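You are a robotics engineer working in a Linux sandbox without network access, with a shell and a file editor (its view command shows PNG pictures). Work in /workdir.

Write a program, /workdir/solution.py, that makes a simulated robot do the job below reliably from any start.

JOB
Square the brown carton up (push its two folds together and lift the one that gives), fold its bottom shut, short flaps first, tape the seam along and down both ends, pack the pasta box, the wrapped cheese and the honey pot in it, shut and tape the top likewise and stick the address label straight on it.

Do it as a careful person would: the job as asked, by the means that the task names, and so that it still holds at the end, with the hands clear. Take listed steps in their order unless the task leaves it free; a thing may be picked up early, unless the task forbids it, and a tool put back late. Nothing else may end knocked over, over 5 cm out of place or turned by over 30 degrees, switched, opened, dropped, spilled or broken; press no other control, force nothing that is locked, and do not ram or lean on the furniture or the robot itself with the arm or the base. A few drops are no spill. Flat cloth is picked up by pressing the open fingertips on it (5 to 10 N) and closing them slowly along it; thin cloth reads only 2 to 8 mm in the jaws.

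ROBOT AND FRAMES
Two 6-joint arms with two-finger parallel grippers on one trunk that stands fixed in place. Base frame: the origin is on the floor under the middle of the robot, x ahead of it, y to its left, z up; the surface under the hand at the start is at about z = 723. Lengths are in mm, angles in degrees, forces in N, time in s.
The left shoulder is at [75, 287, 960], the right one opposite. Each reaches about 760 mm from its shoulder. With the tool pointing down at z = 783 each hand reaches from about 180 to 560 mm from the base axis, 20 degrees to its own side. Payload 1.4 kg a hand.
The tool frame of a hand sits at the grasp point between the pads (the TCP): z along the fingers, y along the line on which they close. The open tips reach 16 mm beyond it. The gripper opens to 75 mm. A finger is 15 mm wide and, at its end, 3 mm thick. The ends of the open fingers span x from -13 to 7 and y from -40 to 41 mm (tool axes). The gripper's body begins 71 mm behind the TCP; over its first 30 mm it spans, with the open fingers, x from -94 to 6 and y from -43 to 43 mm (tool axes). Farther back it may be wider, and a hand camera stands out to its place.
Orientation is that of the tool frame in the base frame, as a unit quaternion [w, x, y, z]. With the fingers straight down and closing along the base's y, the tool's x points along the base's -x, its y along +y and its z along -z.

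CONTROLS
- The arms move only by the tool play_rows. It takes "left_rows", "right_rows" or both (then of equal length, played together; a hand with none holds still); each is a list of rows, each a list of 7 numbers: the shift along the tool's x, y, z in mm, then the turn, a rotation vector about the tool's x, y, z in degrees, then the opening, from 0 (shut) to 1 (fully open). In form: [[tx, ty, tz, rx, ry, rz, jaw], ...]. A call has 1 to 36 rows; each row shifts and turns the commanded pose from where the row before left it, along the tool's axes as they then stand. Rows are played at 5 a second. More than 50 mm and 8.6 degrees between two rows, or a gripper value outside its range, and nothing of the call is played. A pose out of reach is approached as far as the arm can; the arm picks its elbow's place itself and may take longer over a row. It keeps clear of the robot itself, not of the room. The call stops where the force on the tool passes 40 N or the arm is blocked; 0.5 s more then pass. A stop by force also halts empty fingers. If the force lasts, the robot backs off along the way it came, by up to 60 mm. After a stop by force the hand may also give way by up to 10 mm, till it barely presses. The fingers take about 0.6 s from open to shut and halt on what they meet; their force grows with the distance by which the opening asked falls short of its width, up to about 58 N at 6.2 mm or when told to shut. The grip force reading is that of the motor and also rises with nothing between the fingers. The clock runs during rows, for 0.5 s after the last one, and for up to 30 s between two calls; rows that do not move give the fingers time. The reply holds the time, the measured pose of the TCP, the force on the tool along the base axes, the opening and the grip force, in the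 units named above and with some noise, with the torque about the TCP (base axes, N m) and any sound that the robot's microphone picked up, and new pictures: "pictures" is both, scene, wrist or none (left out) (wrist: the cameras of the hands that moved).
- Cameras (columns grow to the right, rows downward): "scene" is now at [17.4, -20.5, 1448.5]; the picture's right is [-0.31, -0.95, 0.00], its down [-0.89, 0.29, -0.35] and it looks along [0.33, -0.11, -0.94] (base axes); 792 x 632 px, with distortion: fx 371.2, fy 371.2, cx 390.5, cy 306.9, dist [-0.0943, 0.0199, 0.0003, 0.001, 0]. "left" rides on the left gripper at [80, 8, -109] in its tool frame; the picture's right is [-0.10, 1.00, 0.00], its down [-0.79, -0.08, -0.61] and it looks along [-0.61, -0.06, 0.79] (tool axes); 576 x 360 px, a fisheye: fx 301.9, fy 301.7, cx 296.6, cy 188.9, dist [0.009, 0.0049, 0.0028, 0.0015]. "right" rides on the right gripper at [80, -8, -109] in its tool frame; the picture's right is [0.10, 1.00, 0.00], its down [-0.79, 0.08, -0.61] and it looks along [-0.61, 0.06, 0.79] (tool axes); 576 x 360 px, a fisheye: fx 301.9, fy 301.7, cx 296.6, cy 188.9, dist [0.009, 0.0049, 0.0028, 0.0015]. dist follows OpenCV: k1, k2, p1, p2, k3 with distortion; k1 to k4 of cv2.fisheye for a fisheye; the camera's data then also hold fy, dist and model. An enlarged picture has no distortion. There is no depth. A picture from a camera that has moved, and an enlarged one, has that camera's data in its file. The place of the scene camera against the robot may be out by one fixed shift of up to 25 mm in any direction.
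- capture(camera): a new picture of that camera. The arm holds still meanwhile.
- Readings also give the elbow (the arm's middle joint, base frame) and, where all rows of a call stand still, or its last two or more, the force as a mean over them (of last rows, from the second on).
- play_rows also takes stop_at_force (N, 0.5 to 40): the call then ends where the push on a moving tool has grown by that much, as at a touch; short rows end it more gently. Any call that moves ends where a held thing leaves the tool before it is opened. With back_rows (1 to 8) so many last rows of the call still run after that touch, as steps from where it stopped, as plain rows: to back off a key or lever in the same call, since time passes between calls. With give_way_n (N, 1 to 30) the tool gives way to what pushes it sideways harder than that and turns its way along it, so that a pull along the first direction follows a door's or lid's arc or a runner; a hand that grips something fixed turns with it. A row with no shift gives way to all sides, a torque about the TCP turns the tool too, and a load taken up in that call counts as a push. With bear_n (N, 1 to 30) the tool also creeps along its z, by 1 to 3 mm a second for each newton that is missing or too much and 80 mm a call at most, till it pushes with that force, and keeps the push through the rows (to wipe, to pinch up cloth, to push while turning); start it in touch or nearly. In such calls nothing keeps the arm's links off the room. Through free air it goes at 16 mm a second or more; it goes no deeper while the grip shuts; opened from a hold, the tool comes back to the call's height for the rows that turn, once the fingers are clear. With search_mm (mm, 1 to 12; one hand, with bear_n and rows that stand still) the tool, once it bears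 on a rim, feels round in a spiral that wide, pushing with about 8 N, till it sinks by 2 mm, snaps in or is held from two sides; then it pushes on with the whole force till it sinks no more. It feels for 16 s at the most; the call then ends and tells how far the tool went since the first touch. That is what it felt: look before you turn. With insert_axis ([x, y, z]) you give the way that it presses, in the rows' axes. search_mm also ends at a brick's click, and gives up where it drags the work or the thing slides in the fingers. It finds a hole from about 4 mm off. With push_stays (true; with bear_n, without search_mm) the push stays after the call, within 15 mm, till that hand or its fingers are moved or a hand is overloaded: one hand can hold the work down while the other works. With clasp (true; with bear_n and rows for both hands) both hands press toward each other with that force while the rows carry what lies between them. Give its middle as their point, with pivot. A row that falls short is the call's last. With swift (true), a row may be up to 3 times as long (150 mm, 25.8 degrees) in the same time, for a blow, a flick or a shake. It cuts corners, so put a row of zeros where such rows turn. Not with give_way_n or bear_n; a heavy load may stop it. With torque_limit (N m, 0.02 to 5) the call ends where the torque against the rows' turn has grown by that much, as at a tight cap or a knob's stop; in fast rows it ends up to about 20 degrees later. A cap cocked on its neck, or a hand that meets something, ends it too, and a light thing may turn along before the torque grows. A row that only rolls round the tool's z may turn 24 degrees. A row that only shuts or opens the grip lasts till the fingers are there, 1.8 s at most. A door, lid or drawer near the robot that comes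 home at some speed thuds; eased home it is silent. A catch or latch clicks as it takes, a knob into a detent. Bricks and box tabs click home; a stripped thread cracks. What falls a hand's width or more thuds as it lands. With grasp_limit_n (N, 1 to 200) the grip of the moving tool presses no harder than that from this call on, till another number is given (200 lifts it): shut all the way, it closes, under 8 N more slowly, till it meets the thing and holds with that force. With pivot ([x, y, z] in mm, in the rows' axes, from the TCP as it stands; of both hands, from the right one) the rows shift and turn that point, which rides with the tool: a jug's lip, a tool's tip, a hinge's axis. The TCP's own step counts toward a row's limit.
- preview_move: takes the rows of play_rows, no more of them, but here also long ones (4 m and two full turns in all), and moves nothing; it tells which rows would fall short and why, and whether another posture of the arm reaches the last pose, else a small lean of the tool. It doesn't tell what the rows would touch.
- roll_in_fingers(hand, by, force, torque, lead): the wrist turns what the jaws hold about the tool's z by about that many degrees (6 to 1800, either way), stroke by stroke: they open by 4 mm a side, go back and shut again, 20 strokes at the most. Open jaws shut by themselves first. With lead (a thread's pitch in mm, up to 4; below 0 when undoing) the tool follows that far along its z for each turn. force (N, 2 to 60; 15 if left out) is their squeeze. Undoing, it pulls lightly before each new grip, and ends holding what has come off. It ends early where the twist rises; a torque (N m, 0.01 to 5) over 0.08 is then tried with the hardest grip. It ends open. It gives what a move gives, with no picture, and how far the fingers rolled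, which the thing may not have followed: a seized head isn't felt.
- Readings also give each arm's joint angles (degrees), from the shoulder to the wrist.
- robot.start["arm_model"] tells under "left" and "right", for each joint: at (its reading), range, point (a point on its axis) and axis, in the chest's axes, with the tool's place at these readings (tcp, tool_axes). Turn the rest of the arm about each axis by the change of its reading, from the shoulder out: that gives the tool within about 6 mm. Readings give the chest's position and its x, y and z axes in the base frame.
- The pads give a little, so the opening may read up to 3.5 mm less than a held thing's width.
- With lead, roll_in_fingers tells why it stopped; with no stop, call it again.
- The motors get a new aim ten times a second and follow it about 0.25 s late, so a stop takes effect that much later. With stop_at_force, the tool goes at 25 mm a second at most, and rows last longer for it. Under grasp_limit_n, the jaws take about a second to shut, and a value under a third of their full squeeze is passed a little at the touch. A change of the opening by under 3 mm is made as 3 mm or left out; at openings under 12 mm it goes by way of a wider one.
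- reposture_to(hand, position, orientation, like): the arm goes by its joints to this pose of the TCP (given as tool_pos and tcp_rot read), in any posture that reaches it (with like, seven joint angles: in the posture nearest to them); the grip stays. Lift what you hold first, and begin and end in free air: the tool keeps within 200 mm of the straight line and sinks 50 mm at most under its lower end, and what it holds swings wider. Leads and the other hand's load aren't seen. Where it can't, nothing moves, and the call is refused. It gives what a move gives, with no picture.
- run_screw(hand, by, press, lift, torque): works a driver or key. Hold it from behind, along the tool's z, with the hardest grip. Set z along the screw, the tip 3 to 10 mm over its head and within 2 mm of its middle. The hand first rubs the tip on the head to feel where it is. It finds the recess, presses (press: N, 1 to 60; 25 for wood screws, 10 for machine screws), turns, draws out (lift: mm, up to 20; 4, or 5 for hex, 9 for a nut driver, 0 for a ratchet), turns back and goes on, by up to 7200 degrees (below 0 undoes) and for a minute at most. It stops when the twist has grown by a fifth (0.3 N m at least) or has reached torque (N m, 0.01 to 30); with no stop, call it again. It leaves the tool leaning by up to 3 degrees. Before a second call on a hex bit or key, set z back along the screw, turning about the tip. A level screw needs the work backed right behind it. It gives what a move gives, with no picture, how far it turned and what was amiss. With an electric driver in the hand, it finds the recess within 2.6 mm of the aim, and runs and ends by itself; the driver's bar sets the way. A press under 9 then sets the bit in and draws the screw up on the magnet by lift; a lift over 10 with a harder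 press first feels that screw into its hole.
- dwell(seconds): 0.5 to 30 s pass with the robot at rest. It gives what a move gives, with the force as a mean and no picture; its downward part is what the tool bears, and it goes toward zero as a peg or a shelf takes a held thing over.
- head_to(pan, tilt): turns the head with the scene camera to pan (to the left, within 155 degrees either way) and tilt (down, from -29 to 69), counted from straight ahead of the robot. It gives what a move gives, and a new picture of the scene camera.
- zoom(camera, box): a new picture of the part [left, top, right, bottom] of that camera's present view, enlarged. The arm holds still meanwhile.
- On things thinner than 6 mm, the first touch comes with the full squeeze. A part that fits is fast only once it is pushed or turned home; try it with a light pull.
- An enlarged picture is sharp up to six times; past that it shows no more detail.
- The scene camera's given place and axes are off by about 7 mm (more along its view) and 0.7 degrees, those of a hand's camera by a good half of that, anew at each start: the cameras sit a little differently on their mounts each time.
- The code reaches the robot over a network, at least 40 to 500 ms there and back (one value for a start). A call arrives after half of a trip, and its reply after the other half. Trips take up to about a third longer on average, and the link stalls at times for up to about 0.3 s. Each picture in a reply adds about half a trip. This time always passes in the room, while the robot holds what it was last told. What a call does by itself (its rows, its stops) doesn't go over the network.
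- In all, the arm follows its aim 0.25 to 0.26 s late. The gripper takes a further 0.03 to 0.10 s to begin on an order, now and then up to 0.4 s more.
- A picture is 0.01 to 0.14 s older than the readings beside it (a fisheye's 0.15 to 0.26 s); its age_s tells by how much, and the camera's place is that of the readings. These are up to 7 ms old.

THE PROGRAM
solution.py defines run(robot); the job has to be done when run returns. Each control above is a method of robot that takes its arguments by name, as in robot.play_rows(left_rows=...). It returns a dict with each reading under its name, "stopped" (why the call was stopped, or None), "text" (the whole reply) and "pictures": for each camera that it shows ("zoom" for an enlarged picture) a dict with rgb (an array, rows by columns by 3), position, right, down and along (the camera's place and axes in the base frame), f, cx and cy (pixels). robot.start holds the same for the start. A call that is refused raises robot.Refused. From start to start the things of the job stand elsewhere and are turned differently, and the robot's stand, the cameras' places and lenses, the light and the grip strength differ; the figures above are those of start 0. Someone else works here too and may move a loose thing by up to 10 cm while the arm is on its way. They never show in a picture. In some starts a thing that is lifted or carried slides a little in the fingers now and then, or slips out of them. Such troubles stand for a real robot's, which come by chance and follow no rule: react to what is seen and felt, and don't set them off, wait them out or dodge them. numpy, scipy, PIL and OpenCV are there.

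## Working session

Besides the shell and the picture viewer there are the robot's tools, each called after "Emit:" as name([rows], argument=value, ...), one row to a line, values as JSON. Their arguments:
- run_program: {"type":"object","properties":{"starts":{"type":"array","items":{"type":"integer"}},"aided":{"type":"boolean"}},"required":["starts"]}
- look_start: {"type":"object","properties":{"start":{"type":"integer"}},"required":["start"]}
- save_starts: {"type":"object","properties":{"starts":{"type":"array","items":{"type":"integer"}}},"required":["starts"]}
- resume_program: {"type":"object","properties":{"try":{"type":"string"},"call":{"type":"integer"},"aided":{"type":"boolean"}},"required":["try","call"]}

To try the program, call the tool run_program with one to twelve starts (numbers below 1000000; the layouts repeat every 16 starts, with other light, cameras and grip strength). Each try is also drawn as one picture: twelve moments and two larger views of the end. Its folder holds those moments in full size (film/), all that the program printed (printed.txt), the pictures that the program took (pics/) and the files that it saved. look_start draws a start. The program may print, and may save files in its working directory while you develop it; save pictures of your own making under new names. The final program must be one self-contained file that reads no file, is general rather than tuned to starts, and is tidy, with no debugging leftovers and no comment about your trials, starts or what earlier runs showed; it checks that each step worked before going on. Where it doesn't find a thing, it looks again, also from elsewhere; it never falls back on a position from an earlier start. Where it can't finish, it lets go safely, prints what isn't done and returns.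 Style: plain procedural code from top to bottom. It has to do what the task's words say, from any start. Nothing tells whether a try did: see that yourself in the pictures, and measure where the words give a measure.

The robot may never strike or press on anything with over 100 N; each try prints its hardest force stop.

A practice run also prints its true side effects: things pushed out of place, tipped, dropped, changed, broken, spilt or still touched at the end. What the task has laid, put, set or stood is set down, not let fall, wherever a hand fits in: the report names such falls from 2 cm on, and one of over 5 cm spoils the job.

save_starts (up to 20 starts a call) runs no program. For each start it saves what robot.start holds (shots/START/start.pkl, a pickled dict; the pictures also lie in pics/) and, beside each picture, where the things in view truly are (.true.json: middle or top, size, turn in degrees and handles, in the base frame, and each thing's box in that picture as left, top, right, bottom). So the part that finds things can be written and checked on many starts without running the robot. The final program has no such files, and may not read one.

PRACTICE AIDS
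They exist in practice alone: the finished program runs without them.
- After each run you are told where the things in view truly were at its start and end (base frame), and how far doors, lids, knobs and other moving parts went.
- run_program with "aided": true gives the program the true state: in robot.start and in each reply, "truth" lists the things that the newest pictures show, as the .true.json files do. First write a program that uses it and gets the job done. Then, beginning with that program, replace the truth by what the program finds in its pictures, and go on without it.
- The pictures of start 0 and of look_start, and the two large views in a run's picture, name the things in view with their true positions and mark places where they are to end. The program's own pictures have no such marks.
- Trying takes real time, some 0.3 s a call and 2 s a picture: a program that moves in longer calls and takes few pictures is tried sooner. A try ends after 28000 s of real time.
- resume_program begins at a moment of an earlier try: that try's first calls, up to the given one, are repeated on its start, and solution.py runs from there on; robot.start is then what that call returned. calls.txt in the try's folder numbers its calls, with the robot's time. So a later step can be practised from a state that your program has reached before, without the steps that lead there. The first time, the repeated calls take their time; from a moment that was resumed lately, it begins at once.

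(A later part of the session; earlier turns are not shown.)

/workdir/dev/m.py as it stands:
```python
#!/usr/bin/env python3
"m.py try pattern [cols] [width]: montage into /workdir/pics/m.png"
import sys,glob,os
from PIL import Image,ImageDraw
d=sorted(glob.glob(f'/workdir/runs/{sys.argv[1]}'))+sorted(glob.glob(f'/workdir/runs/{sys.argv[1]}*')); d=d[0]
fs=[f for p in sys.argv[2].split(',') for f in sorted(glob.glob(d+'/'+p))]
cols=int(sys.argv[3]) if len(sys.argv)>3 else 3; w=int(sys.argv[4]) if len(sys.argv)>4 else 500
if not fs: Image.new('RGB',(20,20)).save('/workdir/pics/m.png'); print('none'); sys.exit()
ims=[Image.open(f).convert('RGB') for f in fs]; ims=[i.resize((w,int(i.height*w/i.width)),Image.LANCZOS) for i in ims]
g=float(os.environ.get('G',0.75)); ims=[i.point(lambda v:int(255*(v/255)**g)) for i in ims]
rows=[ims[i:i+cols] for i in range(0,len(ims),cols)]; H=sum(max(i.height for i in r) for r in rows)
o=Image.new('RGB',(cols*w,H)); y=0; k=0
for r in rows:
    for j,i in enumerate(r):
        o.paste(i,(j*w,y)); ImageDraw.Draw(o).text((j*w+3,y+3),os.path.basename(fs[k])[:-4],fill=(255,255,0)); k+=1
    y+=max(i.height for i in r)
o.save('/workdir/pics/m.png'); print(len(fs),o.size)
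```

```bash
cd /workdir && cat src/f_look.py src/y_run.py && ls runs/104_start38 | head -80 && tail -n 60 runs/104_start38/log.txt | cut -c1-260
```

```text
# ---------------------------------------------------------------- finding things

# Where a thing is looked for first, from the middle of the mat, how far round there, and at which turns.
ZONES = {"pasta box": (vec(-30, 420, 0), vec(290, 240), np.arange(-90, 90, 6)),
         "wrapped cheese": (vec(-30, 420, 0), vec(290, 240), np.arange(-90, 90, 6)),
         "label": (vec(170, 330, 0), vec(200, 200), np.arange(-44, 45, 4)),
         "honey pot": (vec(-50, -440, 0), vec(220, 200), np.zeros(1)),
         "tape gun": (vec(-90, -320, 0), vec(150, 150), np.arange(-45, 46, 3))}


def turn_head(pan):
    if WORLD["pan"] != pan:
        WORLD["pan"], WORLD["view"] = pan, picture_from(call("head_to", pan=pan, tilt=58)["pictures"]["scene"])


def locate_again(picture, name, thing, reach):
    turns = thing["yaw"] + np.arange(-6, 7, 3) if len(ZONES[name][2]) > 1 else [0]
    return locate(picture, name, thing["place"], reach, turns, 3, behind=carton_solids())


def close_picture(name, thing):
    points = placed(name, thing["place"], thing["axes"])[0]
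    middle = (points.min(0) + points.max(0)) / 2
    return scene_picture(middle, norm(points - middle).max() + 60)


def find_thing(name):
    """Finds a thing with the scene camera. If in doubt, it looks farther round, with the head turned."""
    offset, reach, yaws = ZONES[name]
    middle, found = WORLD["mat"] + offset, []
    park()
    for pan, more in ((0, 0), (round(heading(middle) / 2), 100), (round(heading(middle)), 40)):
        turn_head(pan)
        rough = locate(scene_picture(middle, reach.max() + more + 110), name, middle, reach + more, yaws, 6)
        found.append(locate_again(close_picture(name, rough), name, rough, 9))
        if likeness(found[-1]) > 0.8:
            break
    turn_head(0)
    thing = max(found, key=lambda one: likeness(one) + 0.1 * (one is found[0]))
    #D seen_thing(name, thing, len(found))
    if likeness(thing) < 0.55:
        raise Trouble(f"the {name} is not to be seen")
    WORLD["things"][name] = thing
    return thing


def confirmed(hand, name):
    """Looks at a thing with the camera of the hand over it; gives nothing if it may have been moved meanwhile.

    That camera judges best where the thing lies to its right or left, so only this is taken over.
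    If it fails twice at one place, the scene camera has found the thing there twice and is right.
    """
    thing, picture = WORLD["things"][name], hand_picture(hand)
    now = locate(picture, name, thing["place"], 15, [thing["yaw"]], 3, behind=carton_solids())
    #D e = placed(name, now['place'], now['axes']); save(name, picture, e[0], e[2]); refresh(); seen_thing(name, now, 0); print('     shift', now['place'] - thing['place'])
    if likeness(now) > 0.48 and now["share"] > 0.4 and norm(now["place"] - thing["place"]) < 14:
        sideways = picture["axes"][:, 0] * (1, 1, 0)
        return {**thing, "place": thing["place"] + sideways * np.clip(sideways @ (now["place"] - thing["place"]), -7, 7)}
    doubted, WORLD["doubted"] = WORLD.get("doubted", 0), thing["place"]
    return thing if norm(thing["place"] - doubted) < 4 else None


def survey():
    for name in ZONES:
        find_thing(name)


def look_at_flat(near):
    """The flat carton, looked for close to where it lay and, if it is not there, farther round."""
    for reach, swing, step in ((12, 6, 4), (130, 45, 7)):
        flat = locate(scene_picture(near["place"], 270 + reach), "flat carton", near["place"], reach,
                      near["yaw"] + np.arange(-swing, swing + 1, 3), step, MAT_Z)
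        #D print('  flat', flat['place'][:2], flat['yaw'], '%.2f %.2f' % (flat['share'], flat['colour']), flat['count'])
        if flat["share"] > 0.55:
            return flat
    raise Trouble("the flat carton is not to be seen")


def flipped(carton, place, yaw):
    """The carton standing with its other end up."""
    return carton_at(place, turn(Z * yaw), carton["lower"], carton["upper"], -carton["shear"])


def all_poses(carton):
    """The carton on each of its faces, at headings all round."""
    place, ends = carton["middle"], sorted((carton["upper"], carton["lower"]), key=sum, reverse=True)
    standing = [carton_at(place, turn(Z * yaw), *order) for order in (ends, ends[::-1]) for yaw in range(-25, 111, 45)]
    return standing + [carton_at(place, turn(Z * yaw) @ axes, *ends) for axes in (ON_SIDE, ON_END) for yaw in range(-135, 181, 45)]


def credit(picture, carton):
    """How well a fitted carton suits the picture: its edges are met, and the mat does not show where its boards are."""
    points = np.array([middle + axes @ (half * (i, j, 0)) for middle, axes, half in boards(carton).values() for i in (-0.5, 0.5) for j in (-0.5, 0.5)])
    return carton["share"] * min(1, np.mean(redness(picture, points) > WORLD["least red"]) / 0.7)


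def look_at_carton(guess=None, shear=2, flaps=5, or_else=(), anyhow=False):
    """Parks the hands and finds the carton; shear and flaps tell how far the guess may be off in these.

    It may also be as in one of the guesses `or_else`, and with `anyhow` it may have tumbled into any pose.
    """
    def best(picture, guesses, reach, swing):
        found = [locate_carton(picture, one, reach, swing, shear, flaps) for one in guesses]
        return max(({**carton, "share": credit(picture, carton)} for carton in found), key=lambda carton: carton["share"])

    guess = WORLD["carton"] = guess or WORLD["carton"]
    park()
    picture = scene_picture(guess["middle"], 290)
    near, far = best(picture, [guess], 30, 10), best(picture, [guess, *or_else], 120, 25)
    carton = far if far["share"] > near["share"] + 0.04 else near
    if carton["share"] < 0.5:
        poses = all_poses(guess) if anyhow else [moved(guess, guess["middle"], turn(Z * yaw)) for yaw in (0, -45, 45)]
        rough = best(scene_picture(guess["middle"], 480), poses, 240, 25)
        picture = scene_picture(rough["middle"], 290)
        far = best(picture, [rough], 10, 5)
        carton = far if far["share"] > carton["share"] + 0.04 else carton
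    #D seen_carton(picture, guess, carton, near, far, shear, flaps)
    if carton["share"] < 0.38:
        raise Trouble("the carton is not as it should be")
    WORLD["carton"] = carton
    return carton


def look_at_top():
    """Finds the carton with its flaps folded; they may lie shut or stand ajar."""
    return look_at_carton({**WORLD["carton"], "upper": SHUT}, flaps=0, or_else=[{**WORLD["carton"], "upper": AJAR}])


def track_carton(guess):
    """Finds the carton close to a guess with the hands where they are; if they hide it, the guess stands."""
    now = locate_carton(scene_picture(guess["middle"], 290), guess, 20, 5, 0.3, 0)
    #D print('  track', '%.2f' % now['share'], now['count'], now['middle'] - guess['middle'], yaw_of(now) - yaw_of(guess), '|', now['middle'].round(), round(yaw_of(now)), true_carton())
    WORLD["carton"] = now if now["count"] > 60 and now["share"] > 0.4 else guess
    return WORLD["carton"]


def has_moved(carton):
    """Whether the carton has left its place since it was found; the hands stay where they are."""
    now = locate_carton(scene_picture(carton["middle"], 290), carton, 5, 0, 0.3, 2)
    #D print('  still', '%.2f' % now['share'], now['count'], now['middle'] - carton['middle'])
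    return now["count"] > 50 and (now["share"] < 0.6 * carton["share"] or norm(now["middle"] - carton["middle"]) > 9)
# ---------------------------------------------------------------- the job

STEPS = (("measuring the arms", calibrate), ("finding the things", survey), ("squaring the carton up", square_up),
         ("standing it up", stand_up), ("folding its bottom shut", fold_bottom), ("taping its bottom", tape_seam),
         ("turning it over", turn_over), ("packing it", pack), ("folding its top shut", fold_top), ("taping its top", tape_seam),
         ("sticking the label on", stick_label))


def back_off(hand):
    """Ends a hand's push, lets go of a flap, and takes the hand up."""
    arm = ARM[hand]
    if arm["load"] and arm["load"]["weight"] and read_gap(hand) < 12:
        WORLD["fallen"].add(arm["load"]["name"])
        arm["load"] = None
    jaw = 0 if arm["load"] else read_gap(hand) + 15 * (read_gap(hand) > 0.8)
    arm["trim"], here = np.zeros(6), way_at(hand, read_joints(hand), jaw)
    play({hand: [here]}, rest=0.8)
    if here["place"][2] < 960:
        lifts = [drawn_back(here, back, up) for up in (100, 60, 25) for back in (15, 50)]
        move({hand: [choose(lifts, lambda lift: ease(hand, [lift]), 1)[0]]}, mm=12)


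def let_go():
    """Frees both hands after some trouble, and sets down what they hold."""
    for action, hand in itertools.product((back_off, put_back, park), ("right", "left")):
        if action is not put_back or ARM[hand]["load"] and ARM[hand]["load"]["weight"]:
            try:
                action(hand)
            except Trouble as trouble:
                print(f"Trouble while letting go: {trouble}.")


def look_again():
    """Finds the carton after some trouble, whatever has become of it."""
    carton = WORLD["carton"]
    if carton and is_lying(carton) and max(*carton["upper"], *carton["lower"]) < 45:
        hold = hold_at(base_of(carton), yaw_of(carton))
        look_at_carton(shear=8, flaps=3, or_else=[lying_tube(hold, angle) for angle in range(4, 110, 12)], anyhow=True)
    elif carton and is_shut(carton) and not is_lying(carton):
        tops = [{**carton, "upper": upper} for upper in ((SHUT, AJAR) if WORLD["laid"] < np.inf else (AJAR, SHUT))]
        look_at_carton(tops[0], flaps=0, or_else=tops[1:], anyhow=True)
    elif carton:
        look_at_carton(shear=8, flaps=0 if is_shut(carton) else 20, anyhow=True)


def carry_out(what, step):
    """Does a step of the job, and takes it up again after trouble; tells whether it got done."""
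    for attempt in range(5):
        try:
            if attempt:
                look_again()
            step()
            return True
        except Trouble as trouble:
            #D troubled(step, trouble)
            print(f"Trouble while {what}: {trouble}.")
            let_go()
    return False


def begin(robot):
    LINK.update(robot=robot, reading=robot.start)
    for hand in SIDE:
        ARM[hand].update(errors=USUAL_ERRORS, trim=np.zeros(6), load=None, aim={"jaw": JAW_SPAN, "at": TIP})
        take_over(hand)


def run(robot):
    begin(robot)
    for number, (what, step) in enumerate(STEPS):
        if not carry_out(what, step):
            print("Not done: " + ", ".join(what for what, _ in STEPS[number:]) + ".")
            return
    print("The carton is packed, taped and labelled.")
calls.txt
d094_carton.pkl
d110_carton.pkl
d125_carton.pkl
d141_carton.pkl
d157_carton.pkl
d172_carton.pkl
d188_carton.pkl
d282_carton.pkl
d297_carton.pkl
d312_carton.pkl
d327_carton.pkl
film
film.png
log.txt
mark_calibrate.pkl
mark_fold_bottom.pkl
mark_square_up.pkl
mark_stand_up.pkl
mark_survey.pkl
pics
printed.txt
s094_carton.jpg
s103_pinch.jpg
s110_carton.jpg
s125_carton.jpg
s141_carton.jpg
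s157_carton.jpg
s172_carton.jpg
s177_tapegun.jpg
s182_inhand.jpg
s185_inhand.jpg
s188_carton.jpg
s197_inhand.jpg
s239_inhand.jpg
s277_fail.jpg
s282_carton.jpg
s283_tape.jpg
s294_fail.jpg
s297_carton.jpg
s298_tape.jpg
s309_fail.jpg
s312_carton.jpg
s313_tape.jpg
s324_fail.jpg
s327_carton.jpg
s328_tape.jpg
s339_fail.jpg
solution.py
  wall #205 11 -23.0 18 read [120.   4. -22.] true [135.  -1. -21.] rip 3 0 | [398.  22. 854.] yaw 13 90 B 99 98 91 91 T -0 0 1 2
  wall #207 11 -13.5 18 read [120.   3. -13.] true [135.  -2. -11.] rip 3 0 | [398.  22. 854.] yaw 13 90 B 99 98 91 91 T -0 0 1 2
  wall #209 11 -4.0 18 read [113.  13.   5.] true [125.   8.   6.] rip 4 0 | [398.  22. 854.] yaw 13 90 B 99 98 91 91 T -0 0 1 2
  edge #211 14 read [102.   6.  17.] true [103.   2.  15.] rip 5 0 | [398.  22. 854.] yaw 13 90 B 99 98 91 91 T -0 0 1 2
  roll #214 78 18 read [81.  1.  8.] true [84. -2. 10.] rip 7 0 | [398.  22. 854.] yaw 13 90 B 99 98 91 91 T -0 0 1 2
  roll #216 55 18 read [56.  0.  8.] true [60. -3. 10.] rip 8 0 | [398.  22. 854.] yaw 13 90 B 99 98 91 91 T -0 0 1 2
  roll #220 30 18 read [28.  0.  8.] true [30. -4. 10.] rip 9 0 | [398.  22. 854.] yaw 13 90 B 99 98 91 91 T -0 0 1 2
  roll #224 0 18 read [117.  -2.   9.] true [-6. -3. 10.] rip 11 0 | [518.  50. 854.] yaw 13 90 B 99 98 91 91 T -0 0 1 1
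  pushed [8. 3. 6.] [-10.   5.  -0.]
  track 0.61 157 [-0.5  1.1  0. ] 1.3 | [523.  46. 855.] 13 [518.  48. 854.] yaw 13
  roll #229 -25 44.0 read [-32.   4.   5.] true [-29.   1.   9.] rip 12 0 | [518.  50. 854.] yaw 13 90 B 98 98 91 91 T -0 -0 1 1
  roll #231 -60 52.0 read [-65.  -0.   5.] true [-62.  -2.   9.] rip 13 0 | [518.  50. 854.] yaw 13 90 B 98 98 91 91 T -0 -0 1 1
  roll #233 -74 55 read [-79.   0.   4.] true [-75.  -3.   9.] rip 13 0 | [518.  50. 854.] yaw 13 90 B 98 98 91 91 T -0 -0 1 1
  roll #235 -88 55 read [-92.  -1.   4.] true [-89.  -4.   8.] rip 14 0 | [518.  50. 854.] yaw 13 90 B 98 98 91 91 T -0 -0 1 1
  hold top (10, 15, -45) 27.4 [-4. -0. -3.] [-4.  3. 19.]
  inhand 2.3 0.61 21.7 ('true', ([ 37.4,  -0.2, -22.5]), ([-81.1,  19.4,  46.9]))
  track 0.56 123 [ 0.7 -1.1  0. ] -0.1 | [523.  45. 855.] 13 [518.  48. 854.] yaw 13
  roll #243 -94 55 read [-97.  -1.   4.] true [-93.  -3.   9.] rip 14 0 | [518.  48. 854.] yaw 13 90 B 98 99 91 91 T -0 -0 -0 2
  roll #245 -100 55 read [-102.   -1.    4.] true [-98.  -2.  11.] rip 14 0 | [518.  48. 854.] yaw 13 90 B 98 99 91 91 T -0 -0 -0 2
  roll #247 -106 55 read [-110.   -1.    4.] true [-105.   -2.   10.] rip 15 0 | [518.  48. 854.] yaw 13 90 B 98 99 91 91 T -0 -0 -0 2
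  corner #249 -113 read [-115.   -1.    6.] true [-113.   -2.    9.] rip 15 0 | [518.  48. 854.] yaw 13 90 B 98 99 91 91 T -0 -0 -0 2
  corner #251 -118 read [-120.    1.    6.] true [-116.   -0.   10.] rip 15 0 | [518.  48. 854.] yaw 13 90 B 98 100 91 91 T -0 -0 -0 2
  corner #253 -123 read [-134.    2.   -1.] true [-141.   -2.  -11.] rip 15 0 | [518.  48. 854.] yaw 13 90 B 98 100 91 91 T 3 -0 -0 2
  corner #255 -128 read [-147.   -3.  -16.] true [-144.   -6.  -14.] rip 15 0 | [518.  48. 854.] yaw 13 90 B 98 100 91 91 T 3 -0 -0 2
  wall #258 -20 read [-127.   -3.   -8.] true [-137.    4.  -15.] rip 16 0 | [518.  48. 854.] yaw 13 90 B 98 100 91 91 T 3 -0 -0 2
  wall #260 -32 read [-127.    1.  -17.] true [-137.    7.  -23.] rip 17 0 | [518.  48. 854.] yaw 13 90 B 98 100 91 91 T 3 -0 -0 2
  wall #262 -44 read [-127.    3.  -28.] true [-137.    9.  -35.] rip 17 0 | [518.  48. 854.] yaw 13 90 B 98 100 91 91 T 3 -0 -0 2
  wall #264 -56 read [-126.    3.  -38.] true [-138.    9.  -45.] rip 18 0 | [518.  48. 854.] yaw 13 90 B 98 100 91 91 T 3 -0 -0 2
  cut #266 44 read [-117.    5.  -34.] true [-138.   10.  -45.] rip 18 0 | [518.  48. 854.] yaw 13 90 B 98 100 91 91 T 3 -0 -0 2
  TEXT 267 heard: snap
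  cut #268 38 read [-118.    6.  -34.] true [-138.   10.  -43.] rip 18 1 | [518.  48. 854.] yaw 13 90 B 98 100 91 91 T 3 -0 -0 2
  TEXT 274 heard: thud | stopped in row 8 (right hand): the held thing left the tool; the commanded pose is now the measured one
RETRY tape_seam 275 the right hand has lost its hold
  fail #276 | [511.  58. 854.] yaw 13 wall 90 B 98 100 91 91 T 3 0 2 1
Trouble while tape_bottom: the right hand has lost its hold.
  carton #282 [516.  66. 855.] yaw 8 sh -0 [92. 92. 90. 90.] 0.68 0.68 c1.00 | [511.  58. 854.] yaw 13 wall 90 B 98 100 91 91 T 3 0 2 1
  tape 43 44 44 44 43 44 44 44 44 44 40 40 45 45 43 42 41 42 31 -1 -2 -0 -1 -0
  saw tape gu 3 [ 312. -186.] 5 err [ 4. -1.] -24 0.28 0.43 118
RETRY tape_seam 292 the tape gun is not to be seen
  fail #293 | [511.  58. 854.] yaw 13 wall 90 B 98 100 91 91 T 3 0 2 1
Trouble while tape_bottom: the tape gun is not to be seen.
  carton #297 [516.  66. 855.] yaw 8 sh -0 [92. 92. 90. 90.] 0.70 0.70 c1.00 | [511.  58. 854.] yaw 13 wall 90 B 98 100 91 91 T 3 0 2 1
  tape 43 43 43 44 42 44 44 44 45 43 40 41 45 43 41 41 42 41 32 -0 -1 -1 -1 -1
  saw tape gu 3 [ 308. -175.] -1 err [-0. 10.] -30 0.26 0.42 118
RETRY tape_seam 307 the tape gun is not to be seen
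  fail #308 | [511.  58. 854.] yaw 13 wall 90 B 98 100 91 91 T 3 0 2 1
Trouble while tape_bottom: the tape gun is not to be seen.
  carton #312 [516.  66. 855.] yaw 8 sh -0 [92. 92. 90. 90.] 0.69 0.69 c1.00 | [511.  58. 854.] yaw 13 wall 90 B 98 100 91 91 T 3 0 2 1
  tape 43 43 44 43 43 44 44 44 44 44 40 40 46 44 43 42 42 42 32 -1 -1 0 -1 -2
  saw tape gu 3 [ 309. -184.] 3 err [1. 1.] -26 0.25 0.37 118
RETRY tape_seam 322 the tape gun is not to be seen
  fail #323 | [511.  58. 854.] yaw 13 wall 90 B 98 100 91 91 T 3 0 2 1
Trouble while tape_bottom: the tape gun is not to be seen.
  carton #327 [516.  66. 855.] yaw 8 sh -0 [92. 92. 90. 90.] 0.69 0.69 c1.00 | [511.  58. 854.] yaw 13 wall 90 B 98 100 91 91 T 3 0 2 1
  tape 44 44 43 44 44 44 44 44 44 44 39 39 45 43 42 41 41 43 30 0 -1 -1 -1 -1
  saw tape gu 3 [ 308. -162.] -5 err [-0. 23.] -34 0.29 0.47 118
RETRY tape_seam 337 the tape gun is not to be seen
  fail #338 | [511.  58. 854.] yaw 13 wall 90 B 98 100 91 91 T 3 0 2 1
Trouble while tape_bottom: the tape gun is not to be seen.
FAILED tape_bottom 341
```

```bash
cd /workdir && python3 dev/m.py 104_start38 "s2[3-9]*.jpg" 3 560 && sed -n 266,280p runs/104_start38/calls.txt | cut -c1-250; grep -n "inhand" runs/104_start38/log.txt | cut -c1-200
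```

```text
7 (1680, 1338)
266 602.5 s capture
267 604.3 s play_rows
268 604.5 s capture
269 607.1 s play_rows
270 608.6 s play_rows
271 610.5 s play_rows
272 615.2 s play_rows
273 623.4 s play_rows
274 626.2 s play_rows
275 628.4 s dwell
276 628.6 s capture
277 629.0 s zoom
278 630.8 s play_rows
279 633.5 s play_rows
280 635.2 s play_rows
59:  inhand 1.5 0.40 21.7 ('true', ([ 32.3,   1.6, -22.6]), ([-80.4,  17.6,  46.2]))
60:  inhand 1.5 0.37 21.7 ('true', ([ 34.4,   1.2, -23.4]), ([-81.1,  17.8,  47.2]))
64:  inhand 2.3 0.52 21.7 ('true', ([ 36.5,  -2.6, -16.9]), ([-81.4,  15.7,  45.9]))
82:  inhand 2.3 0.61 21.7 ('true', ([ 37.4,  -0.2, -22.5]), ([-81.1,  19.4,  46.9]))
```

View /workdir/pics/m.png

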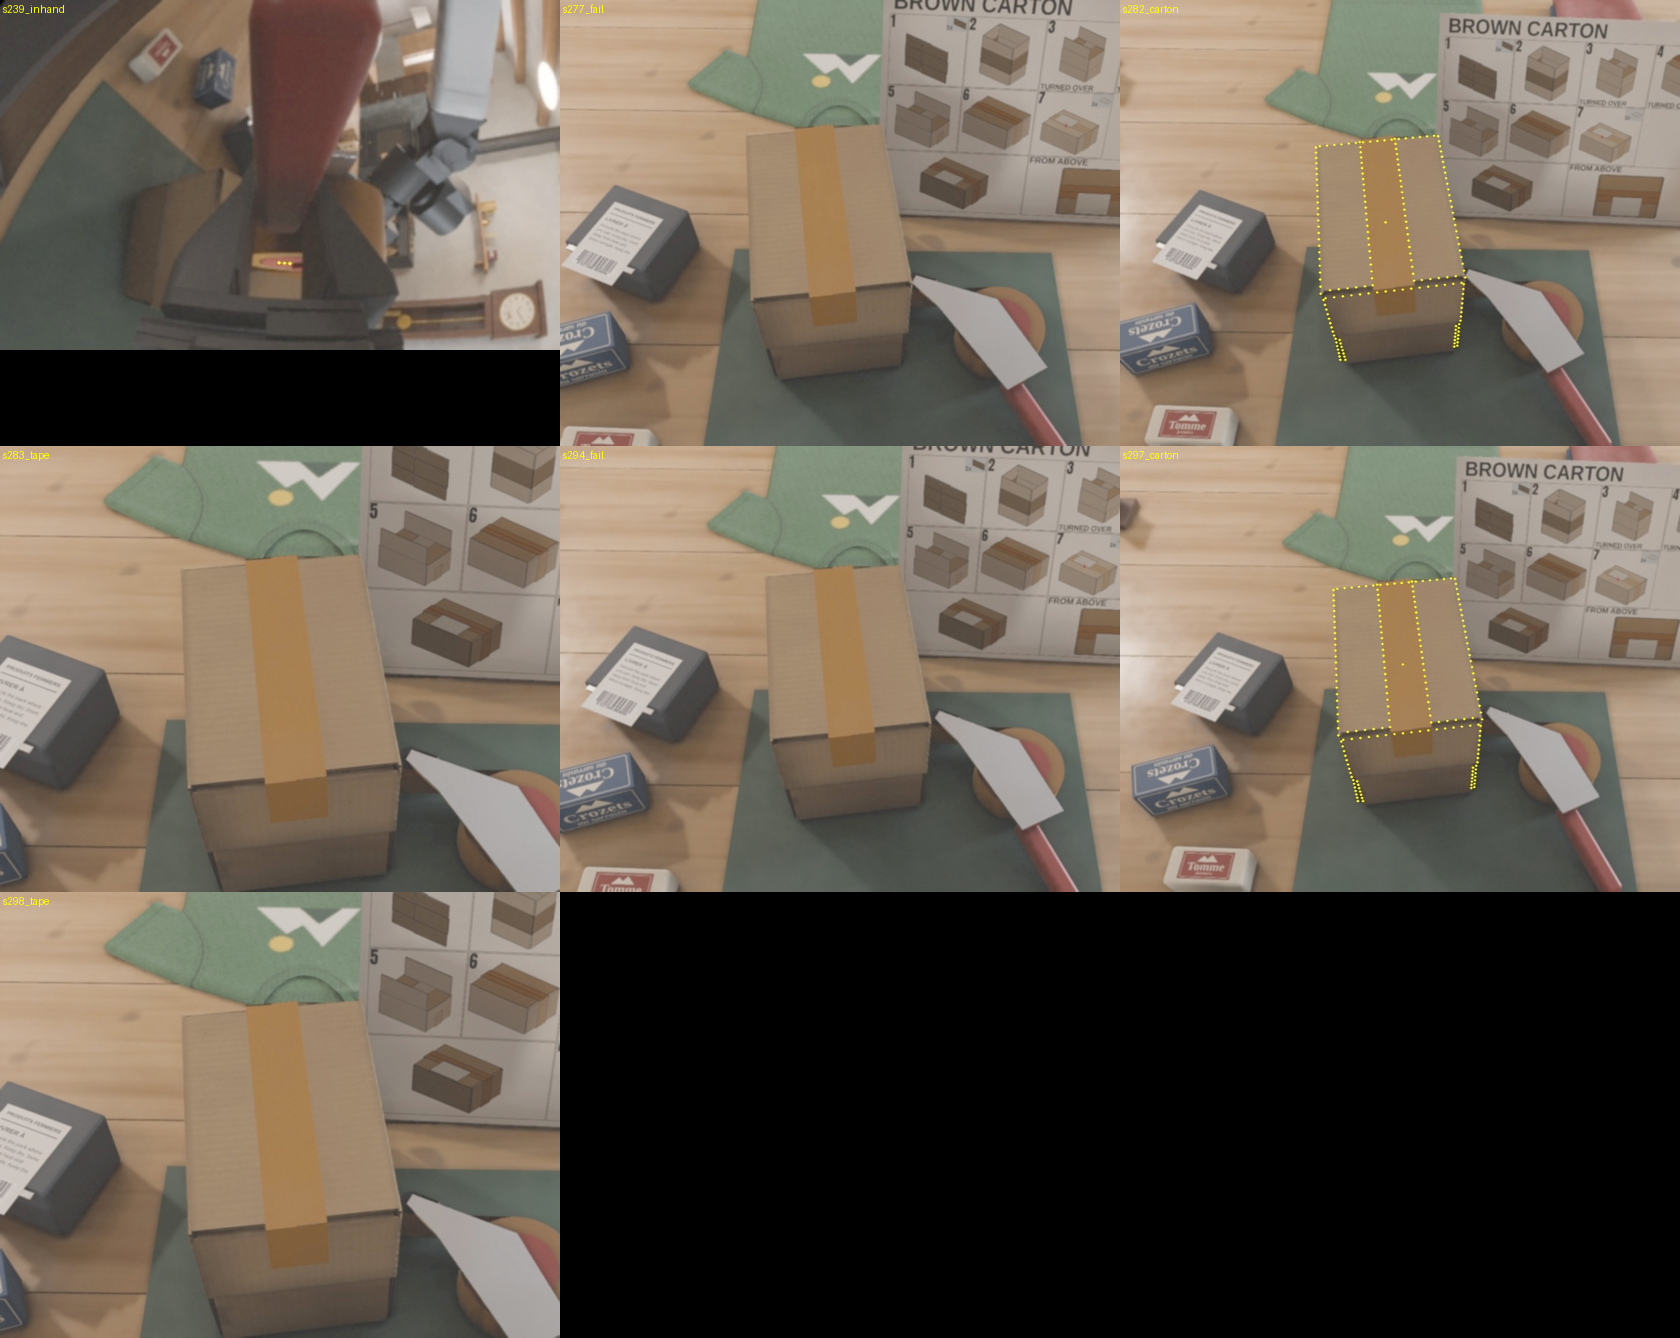

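```bash
cd /workdir && grep -n "" runs/104_start49/log.txt | sed -n 52,125p | cut -c1-190
```

```text
52:  fold #168 {'left': 2, 'right': 3} 90 | [394. -32. 854.] yaw 8 wall 92 B 98 98 90 90 T 0 -0 -3 5
53:  carton #173 [399. -27. 855.] yaw 8 sh 0 [95. 93. 59. 49.] 0.69 0.69 c1.00 | [394. -30. 854.] yaw 8 wall 92 B 98 98 53 53 T 0 -0 0 2
54:MARK fold_bottom 174 t 416 19:38
55:  saw tape gu 1 [ 318. -394.] 0 err [ 6. -2.] -0 0.78 0.29 118
56:  saw tape gu 0 [ 318. -395.] 0 err [ 6. -3.] -0 0.73 0.59 77
57:     shift [-0.7 -0.5  0. ]
58:  inhand 18.8 0.30 21.7 ('true', ([ 39. ,   3. , -26.9]), ([-81.2,  16.3,  47.3]))
59:  inhand 2.5 0.31 21.7 ('true', ([ 39.6,   2.8, -25.3]), ([-81.5,  16. ,  47.6]))
60:  carton #190 [399. -27. 855.] yaw 8 sh -0 [94. 93. 59. 49.] 0.67 0.67 c1.00 | [394. -30. 854.] yaw 8 wall 92 B 98 98 53 53 T 0 -0 0 2
61:  hold #194 [-4.  2. -6.] [-1.  0. 19.] 44.3 | [394. -28. 854.] yaw 8 wall 92 B 98 98 91 91 T 0 -0 2 2
62:  track 0.67 76 [ 3.2 -1.6  0. ] -0.2 | [402. -29. 855.] 7 [394. -28. 854.] yaw 8
63:  inhand 2.0 0.48 21.7 ('true', ([ 29.3,  -3.3, -12. ]), ([-81.9,  13.5,  46.1]))
64:  wall #204 11 -20.8 38 read [118.   0. -32.] true [135.  49. -21.] rip 0 0 | [394. -29. 854.] yaw 8 92 B 98 98 91 91 T 0 -0 1 2
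65:  wall #206 11 -16.6 38 read [118.  -0. -30.] true [135.  50. -21.] rip 0 0 | [394. -29. 854.] yaw 8 92 B 98 98 91 91 T 0 -0 1 2
66:  wall #208 11 -12.4 38 read [118.  -1. -26.] true [135.  48. -17.] rip 0 0 | [394. -29. 854.] yaw 8 92 B 98 98 91 91 T 0 -0 1 2
67:  wall #210 11 -8.2 38 read [117.   3. -12.] true [132.  54.  -1.] rip 0 0 | [394. -29. 854.] yaw 8 92 B 98 98 91 91 T 0 -0 1 2
68:  wall #212 11 -4.0 38 read [89. 17.  4.] true [87. 69. 13.] rip 0 0 | [394. -29. 854.] yaw 8 92 B 98 98 91 91 T 0 -0 1 2
69:  inhand 2.5 0.53 21.7 ('true', ([ 34.8,  -3.7, -12.5]), ([-82.5,  15.6,  45.2]))
70:  wall #222 14 -16.5 44 read [113.  -1. -33.] true [134.  47. -19.] rip 0 0 | [394. -30. 854.] yaw 8 92 B 98 98 91 91 T 0 -0 -0 3
71:  wall #224 14 -13.4 44 read [112.  -0. -33.] true [135.  47. -19.] rip 0 0 | [394. -30. 854.] yaw 8 92 B 98 98 91 91 T 0 -0 -0 3
72:  wall #226 14 -10.3 44 read [112.  -0. -32.] true [134.  45. -20.] rip 0 0 | [394. -31. 854.] yaw 8 92 B 98 98 91 91 T 0 -0 -0 3
73:  wall #228 14 -7.1 44 read [112.  -1. -24.] true [133.  45. -14.] rip 0 0 | [394. -31. 854.] yaw 8 92 B 98 98 91 91 T 0 -0 -0 3
74:  wall #230 14 -4.0 44 read [114.  -2. -18.] true [132.  45. -13.] rip 0 0 | [394. -31. 854.] yaw 8 92 B 98 98 91 91 T 0 -0 -0 3
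75:  inhand 1.0 0.43 21.7 ('true', ([ 33.3,  -3.6, -11.2]), ([-83.1,  16.2,  42.9]))
76:  wall #240 13 -14.3 48 read [116.  10. -30.] true [135.  57. -19.] rip 0 0 | [394. -30. 854.] yaw 8 92 B 98 98 91 91 T 0 -0 0 2
77:  wall #242 13 -11.7 48 read [116.  10. -30.] true [134.  55. -19.] rip 0 0 | [394. -30. 854.] yaw 8 92 B 98 98 91 91 T 0 -0 0 2
78:  wall #244 13 -9.2 48 read [116.   9. -29.] true [135.  55. -18.] rip 0 0 | [394. -30. 854.] yaw 8 92 B 98 98 91 91 T 0 -0 0 3
79:  wall #246 13 -6.6 48 read [117.   9. -25.] true [134.  55. -15.] rip 0 0 | [394. -30. 854.] yaw 8 92 B 98 98 91 91 T 0 -0 0 3
80:  wall #248 13 -4.0 48 read [119.   8. -18.] true [134.  54. -12.] rip 0 0 | [394. -30. 854.] yaw 8 92 B 98 98 91 91 T 0 -0 0 3
81:  inhand -1.2 0.27 21.7 ('true', ([33.2, -4.2, -8.7]), ([-84.8,  15.4,  40.9]))
82:  wall #256 13 -14.3 48 read [114.  -8. -30.] true [138.  39. -16.] rip 0 0 | [394. -30. 854.] yaw 8 92 B 98 98 91 91 T 0 -0 0 2
83:  wall #258 13 -11.7 48 read [114.  -9. -29.] true [136.  38. -18.] rip 0 0 | [394. -30. 854.] yaw 8 92 B 98 98 91 91 T 0 -0 0 2
84:  wall #260 13 -9.2 48 read [113.  -9. -29.] true [136.  37. -17.] rip 0 0 | [394. -30. 854.] yaw 8 92 B 98 98 91 91 T 0 -0 0 2
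85:  wall #262 13 -6.6 48 read [112.  -4. -16.] true [133.  43.  -5.] rip 0 0 | [394. -30. 854.] yaw 8 92 B 98 98 91 91 T 0 -0 0 2
86:  wall #264 13 -4.0 48 read [105.   5.  -2.] true [121.  53.   9.] rip 0 0 | [394. -30. 854.] yaw 8 92 B 98 98 91 91 T 0 -0 0 2
87:RETRY tape_seam 265 the tape does not take on the carton's end
88:  fail #266 | [394. -30. 854.] yaw 8 wall 92 B 98 98 91 91 T 0 -0 1 2
89:Trouble while tape_bottom: the tape does not take on the carton's end.
90:  down [12. -2.  1.] [ 2. -1.  8.]
91:  carton #280 [401. -28. 855.] yaw 8 sh -2 [92. 92. 52. 52.] 0.55 0.55 c1.00 | [394. -28. 854.] yaw 8 wall 92 B 98 98 54 54 T 0 -0 2 1
92:  saw tape gu 1 [ 335. -394.] 0 err [ 5. -1.] 1 0.79 0.34 118
93:  saw tape gu 0 [ 335. -396.] 0 err [ 5. -3.] 1 0.73 0.60 77
94:     shift [ 0.  -1.3  0. ]
95:  inhand 19.3 0.31 21.7 ('true', ([ 37.4,   3.7, -25.9]), ([-80.5,  16.5,  46.4]))
96:  inhand 2.8 0.32 21.7 ('true', ([ 38.8,   2.8, -25.2]), ([-80.8,  15.7,  48.1]))
97:  carton #295 [399. -26. 855.] yaw 8 sh -1 [95. 93. 58. 50.] 0.69 0.69 c1.00 | [394. -28. 854.] yaw 8 wall 92 B 98 98 54 54 T 0 -0 2 1
98:  hold #299 [-3.  2. -6.] [-1.  2. 19.] 44.0 | [394. -28. 854.] yaw 8 wall 92 B 98 98 91 91 T 0 -0 2 2
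99:  track 0.61 75 [ 2.8 -3.2  0. ] -0.5 | [402. -29. 855.] 7 [394. -28. 854.] yaw 8
100:  inhand 2.8 0.55 21.7 ('true', ([ 34.1,  -2.9, -13.5]), ([-81.6,  13.8,  46.1]))
101:  wall #312 11 -17.8 42 read [122.   1. -29.] true [136.  49. -19.] rip 0 0 | [394. -28. 854.] yaw 8 92 B 98 98 91 91 T 0 -0 1 2
102:  wall #314 11 -14.3 42 read [122.  -0. -28.] true [135.  49. -19.] rip 0 0 | [394. -29. 854.] yaw 8 92 B 98 98 91 91 T 0 -0 1 2
103:  wall #316 11 -10.9 42 read [122.  -1. -27.] true [135.  48. -18.] rip 0 0 | [394. -29. 854.] yaw 8 92 B 98 98 91 91 T 0 -0 1 2
104:  wall #318 11 -7.4 42 read [121.   1. -14.] true [132.  49.  -6.] rip 0 0 | [394. -29. 854.] yaw 8 92 B 98 98 91 91 T 0 -0 1 2
105:  wall #320 11 -4.0 42 read [115.  10.   1.] true [121.  59.   9.] rip 0 0 | [394. -29. 854.] yaw 8 92 B 98 98 91 91 T 0 -0 1 2
106:  inhand 2.3 0.50 21.7 ('true', ([ 34.2,  -3.9, -12.1]), ([-82.6,  15.3,  44.3]))
107:  wall #328 14 -14.3 48 read [115.  -4. -33.] true [135.  44. -19.] rip 0 0 | [394. -30. 854.] yaw 8 92 B 98 98 91 91 T 0 -0 0 3
108:  wall #330 14 -11.7 48 read [115.  -4. -32.] true [137.  43. -18.] rip 0 0 | [394. -30. 854.] yaw 8 92 B 98 98 91 91 T 0 -0 0 3
109:  wall #332 14 -9.2 48 read [114.  -4. -31.] true [136.  44. -17.] rip 0 0 | [394. -30. 854.] yaw 8 92 B 98 98 91 91 T 0 -0 0 3
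110:  wall #334 14 -6.6 48 read [116.  -4. -24.] true [135.  43. -14.] rip 0 0 | [394. -30. 854.] yaw 8 92 B 98 98 91 91 T 0 -0 0 3
111:  wall #336 14 -4.0 48 read [118.  -0. -11.] true [134.  47.  -2.] rip 0 0 | [394. -30. 854.] yaw 8 92 B 98 98 91 91 T 0 -0 0 3
112:  inhand 0.3 0.37 21.7 ('true', ([33.7, -4. , -9.8]), ([-84.9,  15.6,  41.3]))
113:  wall #346 13 -14.3 48 read [118.  10. -31.] true [135.  56. -19.] rip 0 0 | [394. -28. 854.] yaw 8 92 B 98 98 91 91 T 0 -0 1 2
114:  wall #348 13 -11.7 48 read [118.  10. -30.] true [135.  55. -18.] rip 0 0 | [394. -28. 854.] yaw 8 92 B 98 98 91 91 T 0 -0 1 2
115:  wall #350 13 -9.2 48 read [118.   9. -29.] true [136.  55. -18.] rip 0 0 | [394. -29. 854.] yaw 8 92 B 98 98 91 91 T 0 -0 1 2
116:  wall #352 13 -6.6 48 read [119.   9. -27.] true [136.  57. -17.] rip 0 0 | [394. -30. 854.] yaw 8 92 B 98 98 91 91 T 0 -0 1 2
117:  wall #354 13 -4.0 48 read [120.   9. -25.] true [136.  57. -17.] rip 0 0 | [394. -30. 854.] yaw 8 92 B 98 98 91 91 T 0 -0 1 2
118:  inhand -2.2 0.23 21.7 ('true', ([34. , -3.4, -8.2]), ([-86.3,  14.4,  38.3]))
119:  wall #362 13 -14.3 48 read [118.  -8. -28.] true [138.  41. -16.] rip 0 0 | [394. -30. 854.] yaw 8 92 B 98 98 91 90 T 0 -0 0 3
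120:  wall #364 13 -11.7 48 read [118.  -8. -27.] true [137.  42. -16.] rip 0 0 | [394. -30. 854.] yaw 8 92 B 98 98 91 90 T 0 -0 0 3
121:  wall #366 13 -9.2 48 read [118.  -9. -27.] true [137.  41. -16.] rip 0 0 | [394. -30. 854.] yaw 8 92 B 98 98 91 90 T 0 -0 0 3
122:  wall #368 13 -6.6 48 read [119. -12. -27.] true [137.  38. -17.] rip 0 0 | [394. -30. 854.] yaw 8 92 B 98 98 91 90 T 0 -0 0 3
123:  wall #370 13 -4.0 48 read [123. -12. -21.] true [136.  36. -17.] rip 0 0 | [394. -30. 854.] yaw 8 92 B 98 98 91 90 T 0 -0 0 3
124:RETRY tape_seam 371 the tape does not take on the carton's end
125:  fail #372 | [394. -29. 854.] yaw 8 wall 92 B 98 98 91 91 T 0 -0 1 2
```

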